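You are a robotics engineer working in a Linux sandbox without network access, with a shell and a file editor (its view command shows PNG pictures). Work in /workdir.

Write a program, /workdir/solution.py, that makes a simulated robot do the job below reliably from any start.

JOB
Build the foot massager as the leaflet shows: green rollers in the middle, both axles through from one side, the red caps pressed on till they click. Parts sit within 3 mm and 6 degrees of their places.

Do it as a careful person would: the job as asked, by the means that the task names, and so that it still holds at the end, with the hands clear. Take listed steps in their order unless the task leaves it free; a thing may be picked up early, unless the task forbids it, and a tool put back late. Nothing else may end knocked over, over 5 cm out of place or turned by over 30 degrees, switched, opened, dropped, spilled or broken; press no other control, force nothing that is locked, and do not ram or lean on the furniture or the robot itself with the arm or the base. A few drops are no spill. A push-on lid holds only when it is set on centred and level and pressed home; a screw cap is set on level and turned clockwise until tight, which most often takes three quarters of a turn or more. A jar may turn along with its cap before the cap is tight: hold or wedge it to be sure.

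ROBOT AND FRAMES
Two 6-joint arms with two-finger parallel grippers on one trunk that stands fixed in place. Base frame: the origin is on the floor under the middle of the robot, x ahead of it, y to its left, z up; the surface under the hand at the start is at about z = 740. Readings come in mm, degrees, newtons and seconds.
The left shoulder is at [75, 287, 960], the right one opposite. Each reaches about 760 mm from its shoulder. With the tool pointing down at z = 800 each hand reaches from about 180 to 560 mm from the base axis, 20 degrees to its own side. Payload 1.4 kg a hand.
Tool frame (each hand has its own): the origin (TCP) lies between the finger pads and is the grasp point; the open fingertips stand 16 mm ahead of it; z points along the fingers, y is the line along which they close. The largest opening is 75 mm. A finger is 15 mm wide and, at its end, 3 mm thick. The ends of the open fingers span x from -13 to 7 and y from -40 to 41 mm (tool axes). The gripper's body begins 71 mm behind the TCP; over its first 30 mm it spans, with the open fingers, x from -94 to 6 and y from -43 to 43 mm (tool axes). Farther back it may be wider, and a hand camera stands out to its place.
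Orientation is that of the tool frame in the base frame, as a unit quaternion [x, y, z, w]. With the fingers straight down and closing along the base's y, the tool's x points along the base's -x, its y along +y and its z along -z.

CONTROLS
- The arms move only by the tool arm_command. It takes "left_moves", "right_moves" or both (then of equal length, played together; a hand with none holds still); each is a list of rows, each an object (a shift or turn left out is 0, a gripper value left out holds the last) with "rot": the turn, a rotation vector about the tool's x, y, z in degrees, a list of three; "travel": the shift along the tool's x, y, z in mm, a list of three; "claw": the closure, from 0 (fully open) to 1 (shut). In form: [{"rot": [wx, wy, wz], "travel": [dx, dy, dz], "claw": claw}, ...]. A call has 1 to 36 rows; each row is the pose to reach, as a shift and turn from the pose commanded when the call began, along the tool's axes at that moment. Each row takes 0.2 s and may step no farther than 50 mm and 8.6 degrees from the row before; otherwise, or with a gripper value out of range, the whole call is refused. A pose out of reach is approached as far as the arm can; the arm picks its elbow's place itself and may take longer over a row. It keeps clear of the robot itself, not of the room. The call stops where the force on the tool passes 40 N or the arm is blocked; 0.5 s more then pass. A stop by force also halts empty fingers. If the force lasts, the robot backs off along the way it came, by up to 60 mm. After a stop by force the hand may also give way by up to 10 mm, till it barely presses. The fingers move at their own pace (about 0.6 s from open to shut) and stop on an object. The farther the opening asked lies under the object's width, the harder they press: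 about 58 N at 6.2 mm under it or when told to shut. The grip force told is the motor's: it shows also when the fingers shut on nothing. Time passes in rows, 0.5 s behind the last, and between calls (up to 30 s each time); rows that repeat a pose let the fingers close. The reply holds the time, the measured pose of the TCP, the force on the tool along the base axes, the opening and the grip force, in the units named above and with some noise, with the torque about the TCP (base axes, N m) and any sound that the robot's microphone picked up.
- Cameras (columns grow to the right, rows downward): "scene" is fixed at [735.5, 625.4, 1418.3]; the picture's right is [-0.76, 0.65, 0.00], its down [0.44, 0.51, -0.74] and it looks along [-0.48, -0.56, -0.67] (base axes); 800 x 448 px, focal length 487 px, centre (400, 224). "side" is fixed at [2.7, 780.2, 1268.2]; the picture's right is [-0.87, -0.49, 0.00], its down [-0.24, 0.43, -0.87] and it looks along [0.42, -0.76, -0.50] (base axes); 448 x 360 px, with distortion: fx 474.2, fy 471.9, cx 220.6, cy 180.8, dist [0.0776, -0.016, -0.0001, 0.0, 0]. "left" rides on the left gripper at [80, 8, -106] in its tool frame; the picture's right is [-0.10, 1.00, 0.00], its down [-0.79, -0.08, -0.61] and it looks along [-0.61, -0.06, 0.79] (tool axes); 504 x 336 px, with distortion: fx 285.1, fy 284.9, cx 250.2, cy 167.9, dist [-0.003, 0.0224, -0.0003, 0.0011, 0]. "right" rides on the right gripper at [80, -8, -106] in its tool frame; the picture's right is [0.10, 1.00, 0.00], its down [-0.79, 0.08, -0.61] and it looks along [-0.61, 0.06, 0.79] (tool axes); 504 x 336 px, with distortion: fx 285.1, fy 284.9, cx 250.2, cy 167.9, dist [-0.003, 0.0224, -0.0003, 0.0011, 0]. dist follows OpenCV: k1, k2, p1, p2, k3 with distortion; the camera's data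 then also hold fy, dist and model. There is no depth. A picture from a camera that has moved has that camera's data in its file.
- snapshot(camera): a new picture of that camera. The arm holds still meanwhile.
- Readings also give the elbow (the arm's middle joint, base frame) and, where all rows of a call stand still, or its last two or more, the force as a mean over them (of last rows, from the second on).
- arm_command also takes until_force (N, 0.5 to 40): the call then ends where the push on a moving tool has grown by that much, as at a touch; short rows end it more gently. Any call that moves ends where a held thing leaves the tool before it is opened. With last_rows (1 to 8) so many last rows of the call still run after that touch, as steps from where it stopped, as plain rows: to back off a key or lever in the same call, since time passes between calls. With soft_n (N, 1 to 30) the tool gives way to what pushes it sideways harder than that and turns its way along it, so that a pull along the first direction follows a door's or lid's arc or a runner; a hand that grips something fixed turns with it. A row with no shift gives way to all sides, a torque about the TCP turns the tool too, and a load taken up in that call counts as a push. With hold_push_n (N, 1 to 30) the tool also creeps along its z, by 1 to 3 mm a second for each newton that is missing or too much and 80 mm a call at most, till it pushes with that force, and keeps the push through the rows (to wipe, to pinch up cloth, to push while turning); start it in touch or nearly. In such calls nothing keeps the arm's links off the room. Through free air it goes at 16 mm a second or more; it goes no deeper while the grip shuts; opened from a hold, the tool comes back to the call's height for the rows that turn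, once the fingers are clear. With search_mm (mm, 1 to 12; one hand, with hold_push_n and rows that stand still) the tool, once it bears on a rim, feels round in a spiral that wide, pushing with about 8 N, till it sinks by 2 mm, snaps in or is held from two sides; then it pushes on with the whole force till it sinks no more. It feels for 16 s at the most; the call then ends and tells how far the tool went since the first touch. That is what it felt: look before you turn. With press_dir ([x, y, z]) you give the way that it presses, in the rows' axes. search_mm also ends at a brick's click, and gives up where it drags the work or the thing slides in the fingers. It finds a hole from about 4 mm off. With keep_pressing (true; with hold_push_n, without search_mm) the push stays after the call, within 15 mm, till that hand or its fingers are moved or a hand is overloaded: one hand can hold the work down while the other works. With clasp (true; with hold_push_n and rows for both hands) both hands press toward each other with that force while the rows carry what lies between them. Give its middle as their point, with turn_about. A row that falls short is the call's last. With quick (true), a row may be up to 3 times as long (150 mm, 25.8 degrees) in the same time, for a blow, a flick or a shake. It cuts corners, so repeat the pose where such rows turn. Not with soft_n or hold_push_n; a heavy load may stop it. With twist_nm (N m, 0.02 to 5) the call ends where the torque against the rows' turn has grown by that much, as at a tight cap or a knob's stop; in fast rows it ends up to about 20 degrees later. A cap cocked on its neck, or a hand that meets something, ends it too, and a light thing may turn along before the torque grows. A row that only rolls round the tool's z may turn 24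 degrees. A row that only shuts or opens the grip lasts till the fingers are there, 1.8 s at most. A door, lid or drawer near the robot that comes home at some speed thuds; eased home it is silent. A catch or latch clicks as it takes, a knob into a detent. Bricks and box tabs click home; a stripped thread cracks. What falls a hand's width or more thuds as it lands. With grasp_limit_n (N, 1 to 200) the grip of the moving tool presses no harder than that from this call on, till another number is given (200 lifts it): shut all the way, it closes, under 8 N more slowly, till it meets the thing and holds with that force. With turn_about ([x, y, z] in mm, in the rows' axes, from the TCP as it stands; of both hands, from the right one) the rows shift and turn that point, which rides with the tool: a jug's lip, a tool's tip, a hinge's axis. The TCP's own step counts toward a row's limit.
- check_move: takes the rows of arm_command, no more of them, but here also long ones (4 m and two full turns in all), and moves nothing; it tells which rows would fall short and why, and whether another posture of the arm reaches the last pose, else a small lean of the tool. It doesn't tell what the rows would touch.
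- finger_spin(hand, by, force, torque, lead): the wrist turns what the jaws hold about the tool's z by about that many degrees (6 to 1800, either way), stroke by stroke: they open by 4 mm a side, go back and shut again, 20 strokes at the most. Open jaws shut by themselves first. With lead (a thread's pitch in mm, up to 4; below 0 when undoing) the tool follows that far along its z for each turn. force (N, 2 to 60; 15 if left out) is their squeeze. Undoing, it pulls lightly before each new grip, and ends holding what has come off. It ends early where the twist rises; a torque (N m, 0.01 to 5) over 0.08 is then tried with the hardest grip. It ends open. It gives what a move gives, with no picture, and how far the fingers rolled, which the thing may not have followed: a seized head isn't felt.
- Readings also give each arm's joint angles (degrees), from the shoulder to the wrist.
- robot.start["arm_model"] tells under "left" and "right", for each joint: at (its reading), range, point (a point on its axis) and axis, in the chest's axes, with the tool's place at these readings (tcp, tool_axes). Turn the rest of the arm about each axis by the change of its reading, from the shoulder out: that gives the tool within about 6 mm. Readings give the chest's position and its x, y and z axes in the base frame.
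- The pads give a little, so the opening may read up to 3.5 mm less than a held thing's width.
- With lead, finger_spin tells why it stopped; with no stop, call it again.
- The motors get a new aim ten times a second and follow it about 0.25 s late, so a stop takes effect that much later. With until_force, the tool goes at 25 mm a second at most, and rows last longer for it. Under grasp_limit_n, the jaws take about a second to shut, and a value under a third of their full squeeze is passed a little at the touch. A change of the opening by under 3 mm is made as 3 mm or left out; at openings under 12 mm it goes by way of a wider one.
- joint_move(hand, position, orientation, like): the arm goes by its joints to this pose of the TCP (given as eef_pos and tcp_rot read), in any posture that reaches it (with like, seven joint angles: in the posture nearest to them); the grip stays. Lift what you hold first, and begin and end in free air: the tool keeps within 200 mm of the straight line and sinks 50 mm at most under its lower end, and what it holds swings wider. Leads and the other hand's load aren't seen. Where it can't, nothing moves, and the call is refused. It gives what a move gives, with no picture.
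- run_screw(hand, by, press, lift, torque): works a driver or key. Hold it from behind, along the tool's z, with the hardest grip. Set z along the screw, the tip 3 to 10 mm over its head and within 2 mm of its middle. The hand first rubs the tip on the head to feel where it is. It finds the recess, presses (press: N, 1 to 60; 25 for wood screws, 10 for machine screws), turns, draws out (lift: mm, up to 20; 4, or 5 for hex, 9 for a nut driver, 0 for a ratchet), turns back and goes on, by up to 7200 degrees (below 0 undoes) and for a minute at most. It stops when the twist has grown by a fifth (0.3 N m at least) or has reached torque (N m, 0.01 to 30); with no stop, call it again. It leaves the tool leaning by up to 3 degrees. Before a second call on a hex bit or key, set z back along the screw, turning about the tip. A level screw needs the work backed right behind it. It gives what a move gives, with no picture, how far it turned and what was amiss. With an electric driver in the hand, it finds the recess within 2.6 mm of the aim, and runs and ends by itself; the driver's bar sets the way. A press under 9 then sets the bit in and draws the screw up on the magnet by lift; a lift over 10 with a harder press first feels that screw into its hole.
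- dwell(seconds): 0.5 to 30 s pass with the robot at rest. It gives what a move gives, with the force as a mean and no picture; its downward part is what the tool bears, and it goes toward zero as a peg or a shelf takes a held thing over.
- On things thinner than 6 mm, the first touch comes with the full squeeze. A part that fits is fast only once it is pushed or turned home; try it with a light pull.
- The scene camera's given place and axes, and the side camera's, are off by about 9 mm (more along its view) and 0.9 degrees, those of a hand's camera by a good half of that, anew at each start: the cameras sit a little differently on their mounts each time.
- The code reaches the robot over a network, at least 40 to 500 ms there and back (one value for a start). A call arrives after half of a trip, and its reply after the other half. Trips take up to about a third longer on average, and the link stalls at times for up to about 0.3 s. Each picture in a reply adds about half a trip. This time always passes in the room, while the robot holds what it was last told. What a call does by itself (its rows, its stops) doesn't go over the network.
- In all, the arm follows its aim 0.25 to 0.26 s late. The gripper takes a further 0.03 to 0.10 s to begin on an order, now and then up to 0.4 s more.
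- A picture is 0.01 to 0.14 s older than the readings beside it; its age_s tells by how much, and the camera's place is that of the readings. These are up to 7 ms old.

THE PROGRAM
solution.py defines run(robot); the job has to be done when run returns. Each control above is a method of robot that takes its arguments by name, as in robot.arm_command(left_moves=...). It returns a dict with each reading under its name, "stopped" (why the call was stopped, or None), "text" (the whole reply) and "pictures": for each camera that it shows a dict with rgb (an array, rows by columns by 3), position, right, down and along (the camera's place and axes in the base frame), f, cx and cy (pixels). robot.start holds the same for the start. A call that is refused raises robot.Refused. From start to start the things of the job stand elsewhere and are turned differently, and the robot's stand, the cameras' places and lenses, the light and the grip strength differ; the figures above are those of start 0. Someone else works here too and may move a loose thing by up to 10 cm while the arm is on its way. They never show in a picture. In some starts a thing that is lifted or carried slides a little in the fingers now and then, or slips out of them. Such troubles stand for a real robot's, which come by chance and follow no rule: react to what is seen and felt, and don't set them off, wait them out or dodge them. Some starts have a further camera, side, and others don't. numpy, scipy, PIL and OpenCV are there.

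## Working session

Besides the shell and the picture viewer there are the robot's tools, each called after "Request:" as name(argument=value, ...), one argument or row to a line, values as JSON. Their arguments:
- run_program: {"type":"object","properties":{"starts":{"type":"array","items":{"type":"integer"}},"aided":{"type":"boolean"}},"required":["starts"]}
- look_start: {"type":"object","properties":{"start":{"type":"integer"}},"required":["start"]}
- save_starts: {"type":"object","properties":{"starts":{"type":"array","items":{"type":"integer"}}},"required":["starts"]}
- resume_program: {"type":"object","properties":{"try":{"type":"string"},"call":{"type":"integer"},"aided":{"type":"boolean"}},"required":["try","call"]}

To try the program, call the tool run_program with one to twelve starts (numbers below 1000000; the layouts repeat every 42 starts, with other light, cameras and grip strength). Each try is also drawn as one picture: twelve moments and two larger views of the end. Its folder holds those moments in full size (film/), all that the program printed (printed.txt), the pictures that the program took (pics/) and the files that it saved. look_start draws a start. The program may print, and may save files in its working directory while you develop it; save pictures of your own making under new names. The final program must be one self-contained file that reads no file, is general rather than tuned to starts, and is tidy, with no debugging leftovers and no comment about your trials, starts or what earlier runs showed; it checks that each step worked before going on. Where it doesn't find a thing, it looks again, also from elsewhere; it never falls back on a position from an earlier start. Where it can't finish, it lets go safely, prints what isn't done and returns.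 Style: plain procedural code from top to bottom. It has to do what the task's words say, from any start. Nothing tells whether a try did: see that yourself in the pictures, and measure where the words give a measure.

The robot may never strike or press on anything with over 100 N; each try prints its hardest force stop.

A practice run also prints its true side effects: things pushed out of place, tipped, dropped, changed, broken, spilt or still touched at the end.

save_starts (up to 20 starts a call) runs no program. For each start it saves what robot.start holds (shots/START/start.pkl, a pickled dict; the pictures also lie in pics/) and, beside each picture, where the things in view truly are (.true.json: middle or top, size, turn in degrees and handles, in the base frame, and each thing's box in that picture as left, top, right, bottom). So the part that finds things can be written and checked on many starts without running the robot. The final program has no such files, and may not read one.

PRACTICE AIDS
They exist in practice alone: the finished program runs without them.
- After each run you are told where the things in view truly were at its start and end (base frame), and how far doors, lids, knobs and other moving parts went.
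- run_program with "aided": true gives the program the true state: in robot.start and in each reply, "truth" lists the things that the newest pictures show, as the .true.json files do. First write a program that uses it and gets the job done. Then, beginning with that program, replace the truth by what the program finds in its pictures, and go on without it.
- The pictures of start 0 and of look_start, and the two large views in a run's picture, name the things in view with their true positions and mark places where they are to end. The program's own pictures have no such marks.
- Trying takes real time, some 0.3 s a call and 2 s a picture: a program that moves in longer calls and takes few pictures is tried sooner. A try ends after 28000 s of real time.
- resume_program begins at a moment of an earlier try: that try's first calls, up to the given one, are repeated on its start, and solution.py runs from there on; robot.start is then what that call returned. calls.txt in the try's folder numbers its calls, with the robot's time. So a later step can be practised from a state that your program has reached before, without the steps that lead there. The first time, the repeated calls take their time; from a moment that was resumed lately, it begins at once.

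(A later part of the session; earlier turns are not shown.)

```bash
cd /workdir && cat src/j_steps.py src/k_main.py
```

```text
# ---------------------------------------------------------------- the rollers

def see_rollers():
    """Measure the seated rollers along their axis. Those that have left their cradles count as loose again."""
    views = {side: see_frame("right", yaw_of(world["frame"]) + 90, 55 * side) for side in (-1, 1)}
    dump("seated2", list(views.values()))  #D
    rollers, strays = seated(ROLLERS), []
    for part in rollers:
        part["seat"][0, 3] = np.clip(part["seat"][0, 3], -ROLLER_LENGTH, ROLLER_LENGTH)
    for part in rollers:
        near = [view for side, view in views.items() if side != -part["side"]]
        found = fit_part(near, place_of(part), part["kind"], [4, 2, 0.5, 0.01, 0.5, 3], things(part)[1:])
        offset = to_step(inv(place_of(part)) @ found["place"])
        if found["sure"] and abs(offset[1]) < 3.5 and abs(offset[5]) < 8:
            part["seat"] = part["seat"] @ shift(x=offset[0])
        elif not seated(["axle"], np.sign(part["seat"][1, 3])):
            strays.append(part)
        say("   seated", part["kind"], part["seat"][:2, 3], found["agree"], found["share"], offset, "STRAY" if strays and strays[-1] is part else "")  #D
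    for side, view in views.items(): show(view, things()[:1] + [(place_of(p), SHAPES[p["kind"]]) for p in world["parts"] if "seat" in p], f"seated{side}")  #D
    for part in strays:
        forget(part)
    for kind in {part["kind"] for part in strays}:
        search(kind, "right", world["frame"][:3, 3])


def over_frame(hand, spot):
    """Bring the hand to a pose that depends on the frame's place, and see from there that the frame is there."""
    for _ in range(3):
        travel(hand, spot())
        view = snap(hand)
        if not take_in_frame(view):
            see_frame(hand)
        elif miss(hand, spot()) < 12:
            return view
    raise Mishap("the frame isn't where it was")


def lay_roller(kind, row, side):
    """Lower a roller into its cradle. An outer one comes down clear of its cheek and is then pushed up to it."""
    hand = WORKER[kind]
    fetch(kind)
    held = arms[hand]["held"]
    others = {part["side"]: part["seat"][0, 3] for part in seated(ROLLERS, row)}
    if not side:
        x = (others[1] + others[-1]) / 2
    else:
        x = side * max(OUTER_SEAT - 5, (OUTER_SEAT + ROLLER_LENGTH + side * others.get(0, -20 * side)) / 2)
    lean = lean_at(hand, [shift(z=z) @ seat(kind, row, x) for z in (50, 5)], inv(held["grip"]), ROLLER_GAP, things())

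    def spot(dx=0, z=50):
        return world["frame"] @ shift(z=z) @ seat(kind, row, x + dx) @ turn(x=lean) @ inv(held["grip"])

    if not sight_held(hand, [over_frame(hand, spot)]):
        sight_from_other(hand, (x, row * ROW, 60), 280, [(60, 40)])
    touched_frame()
    for dx in (0, 2.5, -2.5, 5, -5) if 0 in others or not side else (0, -3 * side, -6 * side):
        settle(hand, spot(dx, 49), 0.8, focus(loose=tool(hand)[2, :3]))
        if creep(hand, spot(dx, 4), 7, 3) or not side and miss(hand, spot(dx, 4)) < 7:
            break
        check_hold(hand)
        move(hand, spot(dx, 49), touching=True)
    else:
        raise Mishap("the roller meets something on its way down")
    if side:
        dx = side * (OUTER_SEAT + 3) - x
        creep(hand, spot(dx, 0), 6)
    settle(hand, spot(dx, -0.5), 1.2, tries=2)
    check_hold(hand)
    say("laid", lean, dx, apply(inv(world["frame"]), held_place(hand)[:3, 3]))  #D
    release(hand, ROLLER_GAP, spot()[:3, :3] @ held["grip"][:3, 2] * 45)
    world["parts"].append(dict(kind=kind, side=side, seat=seat(kind, row, side * OUTER_SEAT)))


def shift_roller(part, distance):
    """Slide a seated roller along the frame's x."""
    hand, hold = "right", shift(z=4) @ HOLD[part["kind"]]
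    lean = lean_at(hand, [shift(x, 0, z) @ part["seat"] for x, z in ((0, 45), (0, 2), (distance / 2, 2))],
                   hold, ROLLER_GAP, things(part))

    def spot(z=45):
        return world["frame"] @ part["seat"] @ turn(x=lean) @ shift(z=z) @ hold

    set_gap(hand, ROLLER_GAP)
    over_frame(hand, spot)
    settle(hand, spot(), 1.0, focus(loose=tool(hand)[2, :3]))
    touched_frame()
    if creep(hand, spot(0), 12):
        settle(hand, spot(0), 1.0, tries=4)
        if shut(hand, 2 * ROLLER_RADIUS):
            goal = shift(*world["frame"][:3, 0] * distance) @ tool(hand)
            creep(hand, goal, 5)
            settle(hand, goal, 0.7, tries=3)
            say("shifted", part["kind"], distance, to_step(inv(world["frame"]) @ tool(hand) @ inv(goal) @ world["frame"]))  #D
            part["seat"] = shift(x=distance) @ part["seat"]
    release(hand, ROLLER_GAP, (spot() - spot(0))[:3, 3])


def fill_row(row):
    """Lay the rollers that a row lacks: first the brown ones at the cheeks, then the green one between them."""
    for _ in range(10):
        held = arms["right"]["held"]
        if not held and seated(ROLLERS):
            see_rollers()
        there = {part["side"]: part for part in seated(ROLLERS, row)}
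        lacking = [side for side in (-1, 1, 0) if side not in there]
        astray = [part for side, part in there.items() if side and side * part["seat"][0, 3] < PITCH]
        if not lacking:
            return
        if lacking == [0] and astray and not held:
            shift_roller(astray[0], astray[0]["side"] * (OUTER_SEAT + 2) - astray[0]["seat"][0, 3])
        else:
            lay_roller("brown" if lacking[0] else "green", row, lacking[0])
        say("TRUTH", truth_local())  #D
    raise Mishap("the rollers don't stay in their cradles")


def space_rollers():
    """Spread the rollers evenly, which their axles have dragged to one side."""
    for tolerance in (1.2, 1.2, 1.4, 1.7, 2.0):
        see_rollers()
        jobs = [(part, part["side"] * PITCH - np.clip(part["seat"][0, 3], -OUTER_SEAT, OUTER_SEAT))
                for part in seated(ROLLERS)]
        jobs = [(part, way) for part, way in jobs if (way * part["side"] or abs(way)) > tolerance]
        if not jobs:
            return
        for part, distance in sorted(jobs, key=lambda job: -job[0]["side"] * np.sign(job[1])):
            shift_roller(part, distance)
        say("TRUTH", truth_local())  #D
    raise Mishap("the rollers don't stay evenly spaced")


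# ---------------------------------------------------------------- the axles

AXLE_STAGES = (-157, -140, -100, -58, -18, 2)     # each ends just past a place where the tip may catch
TIP_OFFSETS = ((0, 0), (0, -2), (0, 2), (2, 0), (-2, 0), (0, -4), (3, -2), (-3, -2))


def watch_frame(before):
    """Follow the frame with the right camera, which stands still. Gives the new fit and how far it was pushed along."""
    seen = fit_frame(snap("right"), before["place"])
    if not seen["score"]:
        raise Mishap("the frame isn't where it was")
    moved = to_step(inv(before["place"]) @ seen["place"])
    touched_frame(world["frame"] @ flat(*moved[:2], 0, moved[5]))
    return seen, moved[0]


def push_axle(row):
    """Push an axle through a row. Where its tip catches, draw it back a little and aim it beside the last try."""
    hand = "left"
    fetch("axle")
    held = arms[hand]["held"]
    lean = lean_at(hand, [seat("axle", row, x) for x in (-AXLE_TRAVEL, 5)], HOLD["axle"])

    def spot(x, y=0, z=0):
        """The axle at x from home, with its tip set off by y and z: once well inside, by a tilt about the hole."""
        depth = SHAFT_LENGTH + x - 7
        aside = turn(0, -z / depth / RAD, y / depth / RAD) if depth > 40 else shift(0, y, z)
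        return world["frame"] @ seat("axle", row, 7) @ aside @ shift(x=x - 7) @ turn(x=lean) @ inv(held["grip"])

    near = seat("axle", -1, -AXLE_TRAVEL)       # here the table is behind the steel, and not the white leaflet
    travel(hand, raised(hand, world["frame"] @ near @ turn(x=lean_at(hand, [near], HOLD["axle"])) @ inv(held["grip"])))
    sight_from_other(hand, (-80, 0, 45), 310, [(115, 45)])
    weights = focus(apply(held["grip"], [(0, 0, 0), (SHAFT_LENGTH, 0, 0)]), held["grip"][:3, 0])
    travel(hand, spot(-AXLE_TRAVEL))
    settle(hand, spot(8 - AXLE_TRAVEL), 1.2, weights)
    sight_from_other(hand, (-80, 0, 30), 310, [(105, 45), (140, 10)])
    spare = line(hand, arms[hand]["q"], spot(5), 70)
    view = look("right", apply(world["frame"], (0, 0, 25)), yaw_of(world["frame"]) + 160, 30, 320, 28, spare)
    seen = fit_frame(view, world["frame"]) if view else dict(score=0)
    if not seen["score"] or gap_between(seen["place"], world["frame"])[0] > 6:
        raise Mishap("the frame isn't where it was")
    settle(hand, spot(10 - AXLE_TRAVEL), 1.0, weights)
    touched_frame()
    for x in AXLE_STAGES:
        for offset in TIP_OFFSETS:
            if any(offset):
                creep(hand, spot(x - 26), 12, 8, weights)
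                settle(hand, spot(x - 24, *offset), 1.0, weights, 4)
            done = creep(hand, spot(x, *offset), 8, 4, weights) and settle(hand, spot(x, *offset), 2, weights, 3)
            seen, pushed = watch_frame(seen)
            say("axle in", x, offset, done, pushed, to_step(inv(spot(x) @ held["grip"]) @ held_place(hand)), truth_local("steel"))  #D
            check_hold(hand)
            if x > 0 or done and pushed < 3:
                break
        else:
            raise Mishap("the axle has caught on its way")
    release(hand, OPENING["axle"], spot(0)[:3, :3] @ held["grip"][:3, :3] @ (-8, 0, 30))
    world["parts"].append(dict(kind="axle", seat=seat("axle", row)))


# ---------------------------------------------------------------- the caps

CAP_OFFSETS = ((0, 0), (0, -2), (0, 2), (2, 0), (-2, 0))
CAP_PLAY = 5    # how far from its depth a cap may seem that is on the tip of its axle
FLEX = 0.05     # the share by which the joints give way further than they read


def strain(hand, point, way):
    """Degrees by which the joints give way for each newton of a push through a point.

    A command far ahead of its hand counts as a block, so the push is aimed as far downward as
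    keeps that lead short.
    """
    arm = arms[hand]
    _, axes, points = chain(hand, arm["q"] + arm["zero"], arm["base"])
    effect = jacobian(axes, points, point)[:3]
    for down in np.arange(0, 0.65, 0.1):
        give = (way - (0, 0, down)) @ effect / RAD / 1000 / STIFFNESS
        if norm(effect @ give) < 4.2:
            break
    say("strain", hand, down, give * 30)  #D
    return give


def clicked():
    """Whether the cap was heard to snap on, and not to pop off since."""
    return world["sounds"][-1:] in (["snap"], ["click"])


def squeeze(point, way, span):
    """Press the hands together along a line, harder and harder, until something clicks.

    The joints are commanded as much further as they give way, so that the hands keep their poses.
    Gives how much closer than span they have come.
    """
    poses = {hand: tool(hand) for hand in HANDS}
    give = {hand: strain(hand, point, SIDE[hand] * way) for hand in HANDS}
    extra = {hand: np.zeros(6) for hand in HANDS}
    bent = {hand: arms[hand]["q"] for hand in HANDS}
    distance, closed = (poses["right"] - poses["left"])[:3, 3] @ way - span, 0
    for force in range(4, 48, 2):
        aims = {}
        for hand, share in zip(HANDS, (0.35, -0.65)):
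            q = line(hand, bent[hand], shift(*way * closed * share) @ poses[hand], 50)[-1]
            extra[hand] = np.clip(extra[hand] + 0.3 * (q - bent[hand]), -3, 3)
            aims[hand] = [q + arms[hand]["droop"] + extra[hand] + (1 + FLEX) * force * give[hand]]
        lead = max(abs(aims[hand][0] - arms[hand]["q"])[0] for hand in HANDS)
        if lead > 9.7 or force > 12 and abs(closed - distance - 1) > CAP_PLAY:
            break
        done = command(aims, hold=1)
        bent = {hand: arms[hand]["q"] - done * FLEX * force * give[hand] for hand in HANDS}
        closed = sum(SIDE[hand] * (tool(hand, bent[hand]) - poses[hand])[:3, 3] @ way for hand in HANDS)
        say("squeeze", force, done, *[to_step(inv(world["frame"]) @ tool(h, bent[h]) @ inv(poses[h]) @ shift(*point) @ pose(world["frame"][:3, :3])) - np.r_[apply(inv(world["frame"]), point), 0, 0, 0] for h in HANDS], closed - distance, world["frame"][:3, :3].T @ world["robot"].last["left_force"], world["frame"][:3, :3].T @ world["robot"].last["right_force"], np.array([(arms[h]["aim"] - arms[h]["q"])[0] for h in HANDS]))  #D
        if DEBUG_SQUEEZE: snap("right"); say("      ", truth_local("axle"))  #D
        if not done or clicked():
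            break
    command({hand: list(np.linspace(arm["aim"], bent[hand] + arm["droop"], 13)[1:]) for hand, arm in arms.items()}, 1)
    say("eased", *[to_step(inv(world["frame"]) @ tool(h) @ inv(poses[h]) @ shift(*point) @ pose(world["frame"][:3, :3])) - np.r_[apply(inv(world["frame"]), point), 0, 0, 0] for h in HANDS], world["robot"].last["left_force"], world["robot"].last["right_force"])  #D
    return closed - distance


def stands_out(view, part):
    """How far a seated axle or cap is seen from its place, along its own x, or None if it isn't seen."""
    fits = [fit_part([view], place_of(part) @ shift(x), part["kind"], [4, 0.5, 0.5, 0.01, 0.1, 0.1], things(part))
            for x in (0, -5, -10, -15)]
    found = max(fits, key=lambda each: each["agree"] * each["share"] ** 2)
    say("   home", part["kind"], [(f["agree"], round(f["share"], 2), round(to_step(inv(place_of(part)) @ f["place"])[0], 1)) for f in fits], to_step(inv(place_of(part)) @ found["place"]))  #D
    show(view, [(world["frame"], FRAME), (found["place"], SHAPES[part["kind"]])], "home", gripper_of(view) + things(part))  #D
    return to_step(inv(place_of(part)) @ found["place"])[0] if found["sure"] else None


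def take_end(part):
    """Take a seated axle by its head, or a cap on its tip. Gives how far that stands from home."""
    kind = part["kind"]
    hand, hold = WORKER[kind], BACKING if kind == "axle" else HOLD[kind]
    lean = lean_at(hand, [part["seat"] @ shift(x) for x in (-25, 0)], hold, OPENING[kind], things()[:1])

    def spot(x=-25, z=45):
        return place_of(part) @ turn(x=lean) @ shift(x, 0, z) @ hold

    arms[hand]["claw"] = 1 - OPENING[kind] / 75
    out = min(stands_out(over_frame(hand, spot), part) or 0, 0)
    move(hand, spot(out - 4, 24))
    settle(hand, spot(out - 4, 24), 1.5)
    touched_frame()
    if creep(hand, spot(out, 0), 9):
        settle(hand, spot(out, 0), 1.2, tries=4)
    if not shut(hand, 2 * KNOB):
        if kind == "cap":
            forget(part)
        raise Mishap("the fingers missed the " + kind + " part at the frame")
    return -out


def offer_cap(row):
    """Slip a cap over the tip of an axle, whose head the left hand takes. Gives how far it is from home."""
    hand = "right"
    fetch("cap")
    held = arms[hand]["held"]
    aside = shift(0, *CAP_OFFSETS[world["misses"] % len(CAP_OFFSETS)])
    lean = lean_at(hand, [seat("cap", row, x) for x in (35, 0)], HOLD["cap"])

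    def spot(x=30, z=32):
        return world["frame"] @ aside @ shift(z=z) @ seat("cap", row, x) @ turn(x=lean) @ inv(held["grip"])

    over_frame(hand, spot)
    sight_from_other(hand, (70, 15 * row, 45), 260, [(50, 40), (-15, 40)])
    say("TRUTH", truth_local("axle"), "thought", apply(inv(world["frame"]), held_place(hand)[:3, 3]))  #D
    out = take_end(*seated(["axle"], row))
    backing = tool("left")
    check_hold(hand)
    weights = focus(apply(held["grip"], [(0, 0, 0), (40, 0, 0)]), held["grip"][:3, 0])
    move(hand, spot(26, 0))
    settle(hand, spot(22, 0), 0.8, weights)
    for x in (17, 13, 9, 5):
        if not creep(hand, spot(x, 0), 5, 2, weights):
            break
    check_hold(hand)
    return out + (tool(hand) - spot(0, 0) + backing - tool("left"))[:3, 3] @ world["frame"][:3, 0]


def press_cap(row):
    """Press a cap on the tip of an axle, whose head the left hand holds against it.

    A cap that doesn't click is drawn off and offered again. As it may have slid in the fingers, it
    is now and then left on the tip instead, and taken afresh.
    """
    if seated(["cap"], row):
        distance = sum(take_end(part) for part in seated(["cap", "axle"], row)[::-1])
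    else:
        distance = offer_cap(row)
    cap, way = dict(kind="cap", seat=seat("cap", row)), world["frame"][:3, 0]
    span = (tool("right") - tool("left"))[:3, 3] @ way - distance
    world["sounds"] = []
    touched_frame()
    for _ in range(2):
        depth = squeeze(middle_of(cap), way, span) - 1
        if clicked() or abs(depth) > CAP_PLAY:
            break
    world["misses"] += not clicked()
    if arms["right"]["held"]:
        if not clicked() and (depth < -CAP_PLAY or world["misses"] % 2):
            raise Mishap("the cap hasn't gone on the axle")
        check_hold("right")
        world["parts"].append(cap)
    set_gap("right", OPENING["cap"])
    for hand in HANDS:
        release(hand, OPENING["cap"], -50 * tool(hand)[:3, 2])
    if not clicked():
        raise Mishap("the cap hasn't clicked")


# ---------------------------------------------------------------- the job

def look_round():
    """Find the frame and the parts, and calibrate both arms.

    If one arm cannot see the frame, this is done again once the frame has been brought nearer.
    """
    for _ in range(2):
        world["views"] = []
        if not find_frame(survey("left") + survey("right")):
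            raise Mishap("the frame is not to be seen")
        map_table(25)
        for hand in ("right", "left"):
            study_frame(hand, 5)
        map_table(0)
        for kind in SHAPES:
            register(world["views"], kind)
        say("parts", [(p["kind"], p["place"][:3, 3], round(yaw_of(p["place"]))) for p in world["parts"]])  #D
        if all(map(trained, HANDS)):
            return
        place_frame()


def set_frame():
    """Stand the frame at the place of work and refine the calibration there."""
    place_frame()
    for hand in HANDS:
        study_frame(hand, 5)
    world["work place"] = world["frame"]
    say("misfits", [round(s["misfit"]) for s in world["sightings"]], [arms[h]["zero"] for h in HANDS])  #D


def build_row(row):
    fill_row(row)
    push_axle(row)


def square_frame():
    """Stand the frame where the shoulders can bear a hard push along the axles, if it can be moved."""
    if leverage(world["frame"][None]) > LONGEST_LEVER and world["misses"] < 3:
        world["misses"] += 1
        set_frame()


def check_build():
    """Space the rollers, and see that the axles and the caps are home."""
    space_rollers()
    for hand, kind, x in (("left", "axle", -70), ("right", "cap", 70)):
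        view = see_frame(hand, yaw_of(world["frame"]) + 90, x)
        for part in seated([kind]):
            out = stands_out(view, part)
            if out is None or abs(out) > 3:
                raise Mishap("the " + kind + " part isn't home")


def recover():
    """Bring both hands up from the work, and look for what they have lost."""
    lost = []
    for hand in ("right", "left"):
        arm = arms[hand]
        if arm["held"] and slipped(hand):
            lost.append((arm["held"]["kind"], hand, held_place(hand)[:3, 3]))
            arm["held"] = None
        elif not arm["held"] and arm["claw"] == 1:
            set_gap(hand, min(arm["gap"] + 14, 75))
        draw_back(hand)
        if not arm["held"]:
            arm["claw"] = 0.0
    for kind, hand, near in lost:
        search(kind, hand, near)


def attempt(step, *details):
    """Do a step, afresh after each mishap. Tells whether it was done."""
    world["misses"] = 0
    for failures in range(9):
        world["failures"] = failures
        try:
            if failures:
                recover()
            if max(np.divide(gap_between(world.get("work place", world["frame"]), world["frame"]), (30, 10))) > 1:
                set_frame()
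            step(*details)
            return True
        except (Mishap, world["robot"].Refused) as mishap:
            print("Mishap:", mishap)
            say("MISHAP", mishap, "\n", traceback.format_exc().split("\n")[-4:-2], truth_local()); checkpoint(f"mishap{DEV['n']}")  #D
    return False


def let_go():
    """Put down what the hands hold and take them out of the way."""
    for hand in HANDS:
        try:
            recover()
            if arms[hand]["held"]:
                park(OTHER[hand])
                put_down(hand)
            park(hand)
        except (Mishap, world["robot"].Refused) as mishap:
            print("Mishap:", mishap)


STEPS = [("finding the parts", look_round), ("setting the frame", set_frame),
         ("the first row of rollers and its axle", build_row, 1), ("the second row and its axle", build_row, -1),
         ("squaring the frame", square_frame), ("the first cap", press_cap, 1), ("the second cap", press_cap, -1),
         ("spacing the rollers", check_build)]


def run(robot):
    world.update(robot=robot, frame=np.eye(4), sightings=[], stands=[], views=[], parts=[], sounds=[])
    for hand in HANDS:
        set_up_arm(hand, robot.start)
    note(robot.start)
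    for hand in HANDS:
        sight_fingers(prepare(hand, robot.start["pictures"][hand]))
    for i, (_, *step) in enumerate(STEPS):
        if not attempt(*step):
            print("Not done:", ", ".join(name for name, *_ in STEPS[i:]))
            break
    else:
        print("The massager is built.")
    let_go()
```

```bash
cd /workdir && cp -r src /tmp/src_bak4 && cat dev/ed.py dev/main.py dev/devkit.py dev/lib.py build.py; cat lg ls1; cat /tmp/t1.py /tmp/t4.py; ls runs | tail -15
```

```text
def sub(f,a,b,n=1):
    f='/workdir/'+(f if '.' in f else 'src/'+f+'.py')
    s=open(f).read(); assert s.count(a)>=1,(f,a); open(f,'w').write(s.replace(a,b) if n==0 else s.replace(a,b,n))
def redef(f,name,new):
    """replace a top-level def"""
    import re
    f='/workdir/'+(f if '.' in f else 'src/'+f+'.py');s=open(f).read();a=s.index('def '+name+'(')
    m=re.search(r'\n\n\n(?=\S)',s[a:]);b=a+m.start() if m else len(s.rstrip())
    open(f,'w').write(s[:a]+new.strip('\n')+s[b:] if new.strip() else s[:a]+s[b+3:])

NAMES = ["studied", "placed", "row1", "row-1", "squared", "cap1", "cap-1", "spaced"]
def run(robot):
    robot = Spy(robot)
    world.update(robot=robot, frame=np.eye(4), sightings=[], stands=[], views=[], parts=[], sounds=[], failures=0)
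    if RESUME: restore(RESUME); note(robot.start) if "left_eef_pos" in robot.start else None
    else:
        for hand in HANDS: set_up_arm(hand, robot.start)
        note(robot.start)
        for hand in HANDS: sight_fingers(prepare(hand, robot.start["pictures"][hand]))
    skip = bool(RESUME)
    if RESUME and "state_mishap" in RESUME:
        first = DEV["stage"]; recover(); skip = False
    else: first = 0
    try:
        for i, (name, (_, *step)) in enumerate(zip(NAMES, STEPS)):
            if i < first: continue
            if skip: skip = not RESUME.endswith(f"state_{name}.pkl"); continue
            DEV["stage"] = i
            if not attempt(*step): say("NOT DONE", name); print("NOT DONE", name); break
            say("TRUTH", truth_local()); checkpoint(name)
            if name == STOP: break
        else: say("BUILT"); print("BUILT")
        let_go()
    except Exception:
        say(traceback.format_exc()); checkpoint("failed")
    say("real", time.time() - DEV["t0"])


# ======== development only
import pickle, time, os, sys, traceback
from PIL import Image
np.set_printoptions(precision=1, suppress=True, linewidth=200)
DEV = dict(n=0, trace=[], shown=0, t=0, truth={}, t0=time.time(), offline=False)
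PAL = np.array([(0,0,0),(60,90,200),(128,128,128),(240,200,100),(130,60,20),(255,0,0),(0,200,0)], np.uint8)
def say(*a):
    text = f"[{DEV['n']} {DEV['t']:.0f}s] " + " ".join(f"{x:.2f}" if isinstance(x, float) else str(x) for x in a)
    if DEV["offline"]: print(text); return
    with open("log.txt", "a") as f: f.write(text + "\n")
def trace(hand, path, aims, way, before, touching):
    DEV["trace"].append(dict(n=DEV["n"], hand=hand, goal=path[-1], aim=aims[-1], way=way, before=before, q=arms[hand]["q"], touching=touching, rows=len(path), droop=arms[hand]["droop"].copy()))
def draw(view, items=(), k=2, gamma=.8, blockers=None, lab=False):
    im = cv2.resize(PAL[view['label']] if lab else (255*(view['rgb'].clip(0,255)/255)**gamma).astype(np.uint8), None, fx=k, fy=k, interpolation=cv2.INTER_NEAREST if lab else cv2.INTER_CUBIC)
    for place, shape in items:
        P, N = outline(view, place, shape, gripper_of(view) if blockers is None else blockers); uv = pixels(view, apply(place, P))
        if len(uv) == 0: continue
        o = find_edges(view, uv, N, shape, 3)
        for u, x in zip(uv, o): cv2.circle(im, tuple(int(round(a)) for a in (u+.5)*k-.5), 1, (255,0,255) if np.isnan(x) else (0,255,255) if abs(x) < 2*shape['rough'] else (255,255,0), -1)
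    return im
def show(view, items, name, blockers=None):
    if DEV["offline"]: return
    Image.fromarray(draw(view, items, blockers=blockers)).save(f"o{DEV['n']:03d}_{name}.jpg", quality=88)
def checkpoint(name):
    keep = {k: v for k, v in world.items() if k != "robot"}
    def slim(v): return {k: (x if k not in ("rgb", "light") else x.astype(np.float16)) for k, x in v.items()}
    memo = {}
    def one(v, full):
        if id(v) not in memo: memo[id(v)] = slim(v) if full else {k: x for k, x in v.items() if k in ("hand", "q")}
        return memo[id(v)]
    keep["views"] = [one(v, name in ("survey", "studied")) for v in world["views"]]
    if name not in ("survey", "studied"): keep["views"] = []
    keep["sightings"] = [dict(s, view=one(s["view"], False)) for s in world["sightings"]]
    pickle.dump((arms, keep, DEV), open(f"state_{name}.pkl", "wb")); say("CHECKPOINT", name)
def dump(name, views, **more):
    if DEV["offline"]: return
    slim = [{k: (x if k not in ("rgb", "light") else x.astype(np.float16)) for k, x in v.items()} for v in views]
    keep = {k: v for k, v in world.items() if k in ("frame", "parts")}
    pickle.dump((arms, keep, slim, more, DEV["truth"][max(DEV["truth"])] if DEV["truth"] else None), open(f"d{DEV['n']:03d}_{name}.pkl", "wb"))
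def undump(path):
    A, W, V, more, T = pickle.load(open(path, "rb"))
    arms.clear(); arms.update(A); world.update(W); DEV["truth"] = {0: T} if T else {}
    for v in V:
        for k in ("rgb", "light"): v[k] = v[k].astype(np.float32)
    return V, more
def restore(path):
    A, W, D = pickle.load(open(path, "rb"))
    arms.clear(); arms.update(A); world.update(W); DEV.update({k: D[k] for k in ("n", "t", "truth", "stage") if k in D})
    for v in world["views"]:
        for k in ("rgb", "light"): v[k] = v[k].astype(np.float32)
class Spy:
    def __init__(self, robot): self.robot = robot; self.start = robot.start; self.Refused = robot.Refused; self.see(robot.start)
    def see(self, r):
        DEV["t"] = r.get("t", DEV["t"])
        if "left_force" in r: self.last = r
        if r.get("truth"): DEV["truth"][DEV["n"]] = r["truth"]
        if "text" in r and not DEV["offline"]: open("texts.txt", "a").write(f"--- {DEV['n']}\n" + r["text"] + "\n")
        odd = [l for l in r.get("text", "").split("\n") if l and not l.startswith(("t:", "left", "right", "chest", "stops so far"))]
        if odd and "t" in r and DEV["n"]: say("TEXT", odd)
        return r
    def __getattr__(self, name):
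        def call(**k):
            r = getattr(self.robot, name)(**k); DEV["n"] += 1
            return self.see(r)
        return call
def truth(name=""):
    if not DEV["truth"]: return []
    return [(t["name"][:6], t["centre"], t["yaw"], t["tilt"]) for t in DEV["truth"][max(DEV["truth"])] if name in t["name"]]
DEBUG_SQUEEZE = False
def truth_local(only=""):
    """true parts in the true frame's axes"""
    T = DEV["truth"][max(DEV["truth"])] if DEV["truth"] else []
    F = [t for t in T if "frame" in t["name"]]
    if not F: return "no frame"
    yaw = F[0]["yaw"] + (0 if np.sin(F[0]["yaw"] * RAD) < 0 else 180)
    f = flat(*F[0]["centre"][:2], TABLE_Z, yaw)
    return f"frame {F[0]['centre']} {yaw} " + " ".join(f"{t['name'][:4]}{apply(inv(f), t['centre'])}{t['tilt'] if t['tilt'] != 90 else ''}" for t in T if only in t["name"] and "frame" not in t["name"] and norm(apply(inv(f), t["centre"])[:2]) < 130)
"""offline access to the solution's pieces"""
import glob,pickle,os,json,time
_src=''.join(open(f).read() for f in sorted(glob.glob('/workdir/src/*.py')))+open('/workdir/dev/devkit.py').read()
open('/workdir/dev/_all.py','w').write(_src)
exec(compile(_src,'/workdir/dev/_all.py','exec'))
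DEV['offline']=True
np.set_printoptions(precision=2,suppress=True,linewidth=200)
from mont import mont
def begin_offline(st):
    arms.clear();world.clear();world.update(sightings=[],stands=[],views=[])
    for h in HANDS: set_up_arm(h,st)
    note(st)
    return {h:sight_fingers(prepare(h,st['pictures'][h])) for h in HANDS}
def crop(view,im,pt,r,k):
    u,v=(pixels(view,np.array(pt))*k).astype(int);im=np.pad(im,((r*k*2,)*2,(r*k*2,)*2,(0,0)));u=np.clip(u,-r*k,504*k)+2*r*k;v=np.clip(v,-r*k,336*k)+2*r*k
    return np.ascontiguousarray(im[v-r*k:v+r*k,u-r*k:u+r*k])
def load_pic(f,gap=75):
    p=json.load(open(f[:-4]+'.json'));p['rgb']=np.array(Image.open(f).convert('RGB'));h='left' if 'left' in f.split('/')[-1] else 'right'
    arms[h]['gap']=gap;C=given_camera(p)@inv(arms[h]['mount']);arms[h]['q']=joints_for(h,arms[h]['base']@C)+arms[h]['zero']
    return mask_gripper(prepare(h,p))

def pics_upto(d,n):
    """the snapshot files of a run up to call n"""
    pics=sorted((p for p in glob.glob(d+'/pics/*.png') if not os.path.basename(p).startswith('000')),key=lambda p:int(os.path.basename(p).split('_')[0]))
    k=sum('snapshot' in l and int(l.split()[0])<=n for l in open(d+'/calls.txt'))
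    return pics[:k]
"""build.py final | dev [extra.py]"""
import sys,glob,re
src=''.join(open(f).read() for f in sorted(glob.glob('/workdir/src/*.py')))
if sys.argv[1]=='final':
    src=''.join(l for l in src.splitlines(True) if not l.rstrip().endswith('#D')).rstrip()+'\n'
else:
    src+=open('/workdir/dev/devkit.py').read()
    opt=dict(a.split('=') for a in sys.argv[2:])
    src+=f"RESUME={opt.get('resume') and glob.glob('/workdir/runs/'+opt['resume'].replace(':','*/state_')+'.pkl')[0]!r}\nSTOP={opt.get('stop')!r}\n"
    if opt.get('resume'):
        import pickle;f=glob.glob('/workdir/runs/'+opt['resume'].replace(':','*/state_')+'.pkl')[0];print(f,'call',pickle.load(open(f,'rb'))[2]['n'])
    src+=open('/workdir/dev/'+opt.get('main','main.py')).read()
compile(src,'solution.py','exec')
open('/workdir/solution.py','w').write(src)
print(len(src.splitlines()),'lines')
#!/bin/bash
# lg [prefix] : print the log of a run without the trivial lines
if [ -n "$1" ]; then d=$(ls -d /workdir/runs/$1*/ | head -1); else d=$(ls -d /workdir/runs/*/ | tail -1); fi
echo $d; cut -c1-190 $d/log.txt | grep -v -e 'settle [a-z]* \[[0-9.]*\]$' -e CHECKPOINT -e '~~~' -e '   identify'
#!/bin/bash
# ls1 prefix : short summary of runs
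for d in /workdir/runs/$1*/; do echo "== $d"; grep -A1 -e MISHAP $d/log.txt | grep -v '^--' | cut -c1-${2:-170}; grep -e TEXT -e HALT -e STRAY -e 'NOT DONE' -e BUILT -e Error -e real -e 'carry ' $d/log.txt | cut -c1-170; grep TRUTH $d/log.txt | tail -1 | cut -c1-400; done
import sys; sys.path.insert(0,'/workdir/dev')
from lib import *
import lib
seen=set()
for f in sorted(glob.glob('/workdir/runs/03[4-9]*/state_studied.pkl'))[::-1]:
    s=f.split('/')[-2].split('start')[1]
    if s in seen: continue
    seen.add(s)
    world.clear(); restore(f); world['failures']=0
    t=time.time()
    old=[l for l in open(os.path.dirname(f)+'/log.txt') if 'work place' in l][:1]
    print(s, old[0].strip() if old else '')
    try: choose_work_place()
    except Mishap as e: print(e)
    print('   ',round(time.time()-t,1))
import sys,re; sys.path.insert(0,'/workdir/dev')
from lib import *
world.clear(); restore('/workdir/runs/040_start19/state_placed.pkl'); world.pop('leaflet')
print(arms['right']['limits'].T)
for h in HANDS:
    arms[h]['zero'][:]=0; arms[h]['base']=np.eye(4)
L={}
for f in glob.glob('/workdir/shots/*/pics/*scene.true.json')+glob.glob('/workdir/shots/*/*scene.true.json'):
    T=json.load(open(f)); T=T if isinstance(T,list) else T.get('things',T)
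    for t in T:
        k='cap' if 'cap' in t['name'] else 'brown' if 'roller' in t['name'] else 'axle' if 'steel' in t['name'] else None
        if k: L.setdefault(k,set()).add(tuple(np.round(t['centre'])))
for k in L:
    print(k,len(L[k]))
    for c in sorted(L[k]):
        place=flat(*c,90) if k!='axle' else flat(*c,-90)@shift(-74)
        h=WORKER[k]; out=[]
        for lean in (0,8,-8,16,-16,24,-24):
            rs=[]
            for z in (0,68 if k=='brown' else 79):
                q=joints_for(h,shift(z=z)@place@turn(x=lean)@HOLD[k]); rs.append(-1 if q is None else joint_room(h,q))
            out.append(f'{lean}:{rs[0]:.0f}/{rs[1]:.0f}')
            if lean==0: r0=min(rs); q0=joints_for(h,place@HOLD[k])
        if r0<11: print('  ',np.array(c),' '.join(out),q0)
039_start4
039_start5
039_start6
039_start8
039_start9
040_start10
040_start12
040_start13
040_start16
040_start17
040_start19
040_start22
040_start24
040_start37
040_start5
```

```bash
cd /workdir && python3 /tmp/t4.py 2>&1 | cut -c1-200 | head -70
```

```text
[[-148.  -88.    2.  -88.    2. -118.]
 [ 173.  118.  175.   88.  178.  118.]]
brown 108
   [501. -20. 772.] 0:16/6 8:-1/-1 -8:31/25 16:-1/-1 -16:44/38 24:-1/-1 -24:54/50 [ 30.47  62.31  55.57  51.68  72.85 -57.95]
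   [526. -70. 772.] 0:14/5 8:-1/-1 -8:31/25 16:-1/-1 -16:44/39 24:-1/-1 -24:54/51 [ 24.2   62.84  54.43  54.25  71.82 -64.44]
   [ 551. -190.  772.] 0:18/9 8:-1/-1 -8:35/29 16:-1/-1 -16:39/39 24:-1/-1 -24:39/39 [ 10.33  61.    57.87  57.4   70.33 -79.02]
   [ 551. -120.  772.] 0:9/-1 8:-1/-1 -8:28/21 16:-1/-1 -16:43/37 24:-1/-1 -24:47/47 [ 17.99  65.57  48.98  59.04  71.01 -70.93]
   [ 576. -360.  772.] 0:-1/-1 8:-1/-1 -8:18/11 16:-1/-1 -16:18/18 24:-1/-1 -24:18/18 None
   [ 576. -310.  772.] 0:-1/-1 8:-1/-1 -8:24/16 16:-1/-1 -16:24/24 24:-1/-1 -24:24/24 None
   [ 576. -290.  772.] 0:-1/-1 8:-1/-1 -8:25/17 16:-1/-1 -16:27/27 24:-1/-1 -24:27/27 None
   [ 576. -260.  772.] 0:3/-1 8:-1/-1 -8:26/18 16:-1/-1 -16:30/30 24:-1/-1 -24:30/30 [  2.16  68.49  43.11  67.62  70.01 -87.7 ]
   [ 576. -240.  772.] 0:3/-1 8:-1/-1 -8:25/18 16:-1/-1 -16:33/33 24:-1/-1 -24:33/33 [  4.38  68.54  43.02  66.86  70.06 -85.34]
   [ 576. -220.  772.] 0:-1/-1 8:-1/-1 -8:25/18 16:-1/-1 -16:35/35 24:-1/-1 -24:35/35 None
   [ 576. -190.  772.] 0:-1/-1 8:-1/-1 -8:23/16 16:-1/-1 -16:39/34 24:-1/-1 -24:39/39 None
   [ 576. -170.  772.] 0:-1/-1 8:-1/-1 -8:22/14 16:-1/-1 -16:38/32 24:-1/-1 -24:41/41 None
   [ 576. -160.  772.] 0:-1/-1 8:-1/-1 -8:21/13 16:-1/-1 -16:37/31 24:-1/-1 -24:42/42 None
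   [ 576. -120.  772.] 0:-1/-1 8:-1/-1 -8:15/6 16:-1/-1 -16:33/27 24:-1/-1 -24:46/41 None
   [576. -90. 772.] 0:-1/-1 8:-1/-1 -8:9/-1 16:-1/-1 -16:28/22 24:-1/-1 -24:42/37 None
   [576. -20. 772.] 0:-1/-1 8:-1/-1 -8:-1/-1 16:-1/-1 -16:12/3 24:-1/-1 -24:28/23 None
   [ 626. -260.  772.] 0:-1/-1 8:-1/-1 -8:-1/-1 16:-1/-1 -16:17/9 24:-1/-1 -24:30/29 None
   [ 626. -190.  772.] 0:-1/-1 8:-1/-1 -8:-1/-1 16:-1/-1 -16:15/6 24:-1/-1 -24:32/27 None
   [ 626. -120.  772.] 0:-1/-1 8:-1/-1 -8:-1/-1 16:-1/-1 -16:5/-1 24:-1/-1 -24:25/19 None
axle 44
   [458. 421. 760.] 0:13/5 8:27/20 -8:-1/-1 16:38/31 -16:-1/-1 24:47/42 -24:-1/-1 [-36.31  67.47  52.84  68.7   77.97  52.74]
cap 46
   [ 291. -321.  761.] 0:-1/-1 8:6/6 -8:-1/-1 16:8/8 -16:-1/-1 24:11/11 -24:-1/-1 None
   [ 332. -312.  759.] 0:8/8 8:10/10 -8:6/6 16:12/12 -16:3/3 24:14/9 -24:-1/-1 [ -16.64   26.03  127.55   37.77   56.66 -110.04]
   [ 341. -321.  761.] 0:7/7 8:9/9 -8:4/4 16:11/11 -16:-1/-1 24:13/6 -24:-1/-1 [ -17.81   27.59  124.24   40.27   56.9  -111.42]
   [ 391. -321.  761.] 0:10/10 8:11/11 -8:8/8 16:13/9 -16:6/6 24:12/-1 -24:5/5 [ -15.26   34.75  111.44   44.26   56.4  -108.42]
   [ 438. -363.  759.] 0:5/5 8:7/7 -8:3/3 16:9/-1 -16:-1/-1 24:-1/-1 -24:-1/-1 [ -19.29   45.47   92.3    55.27   57.22 -113.13]
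```

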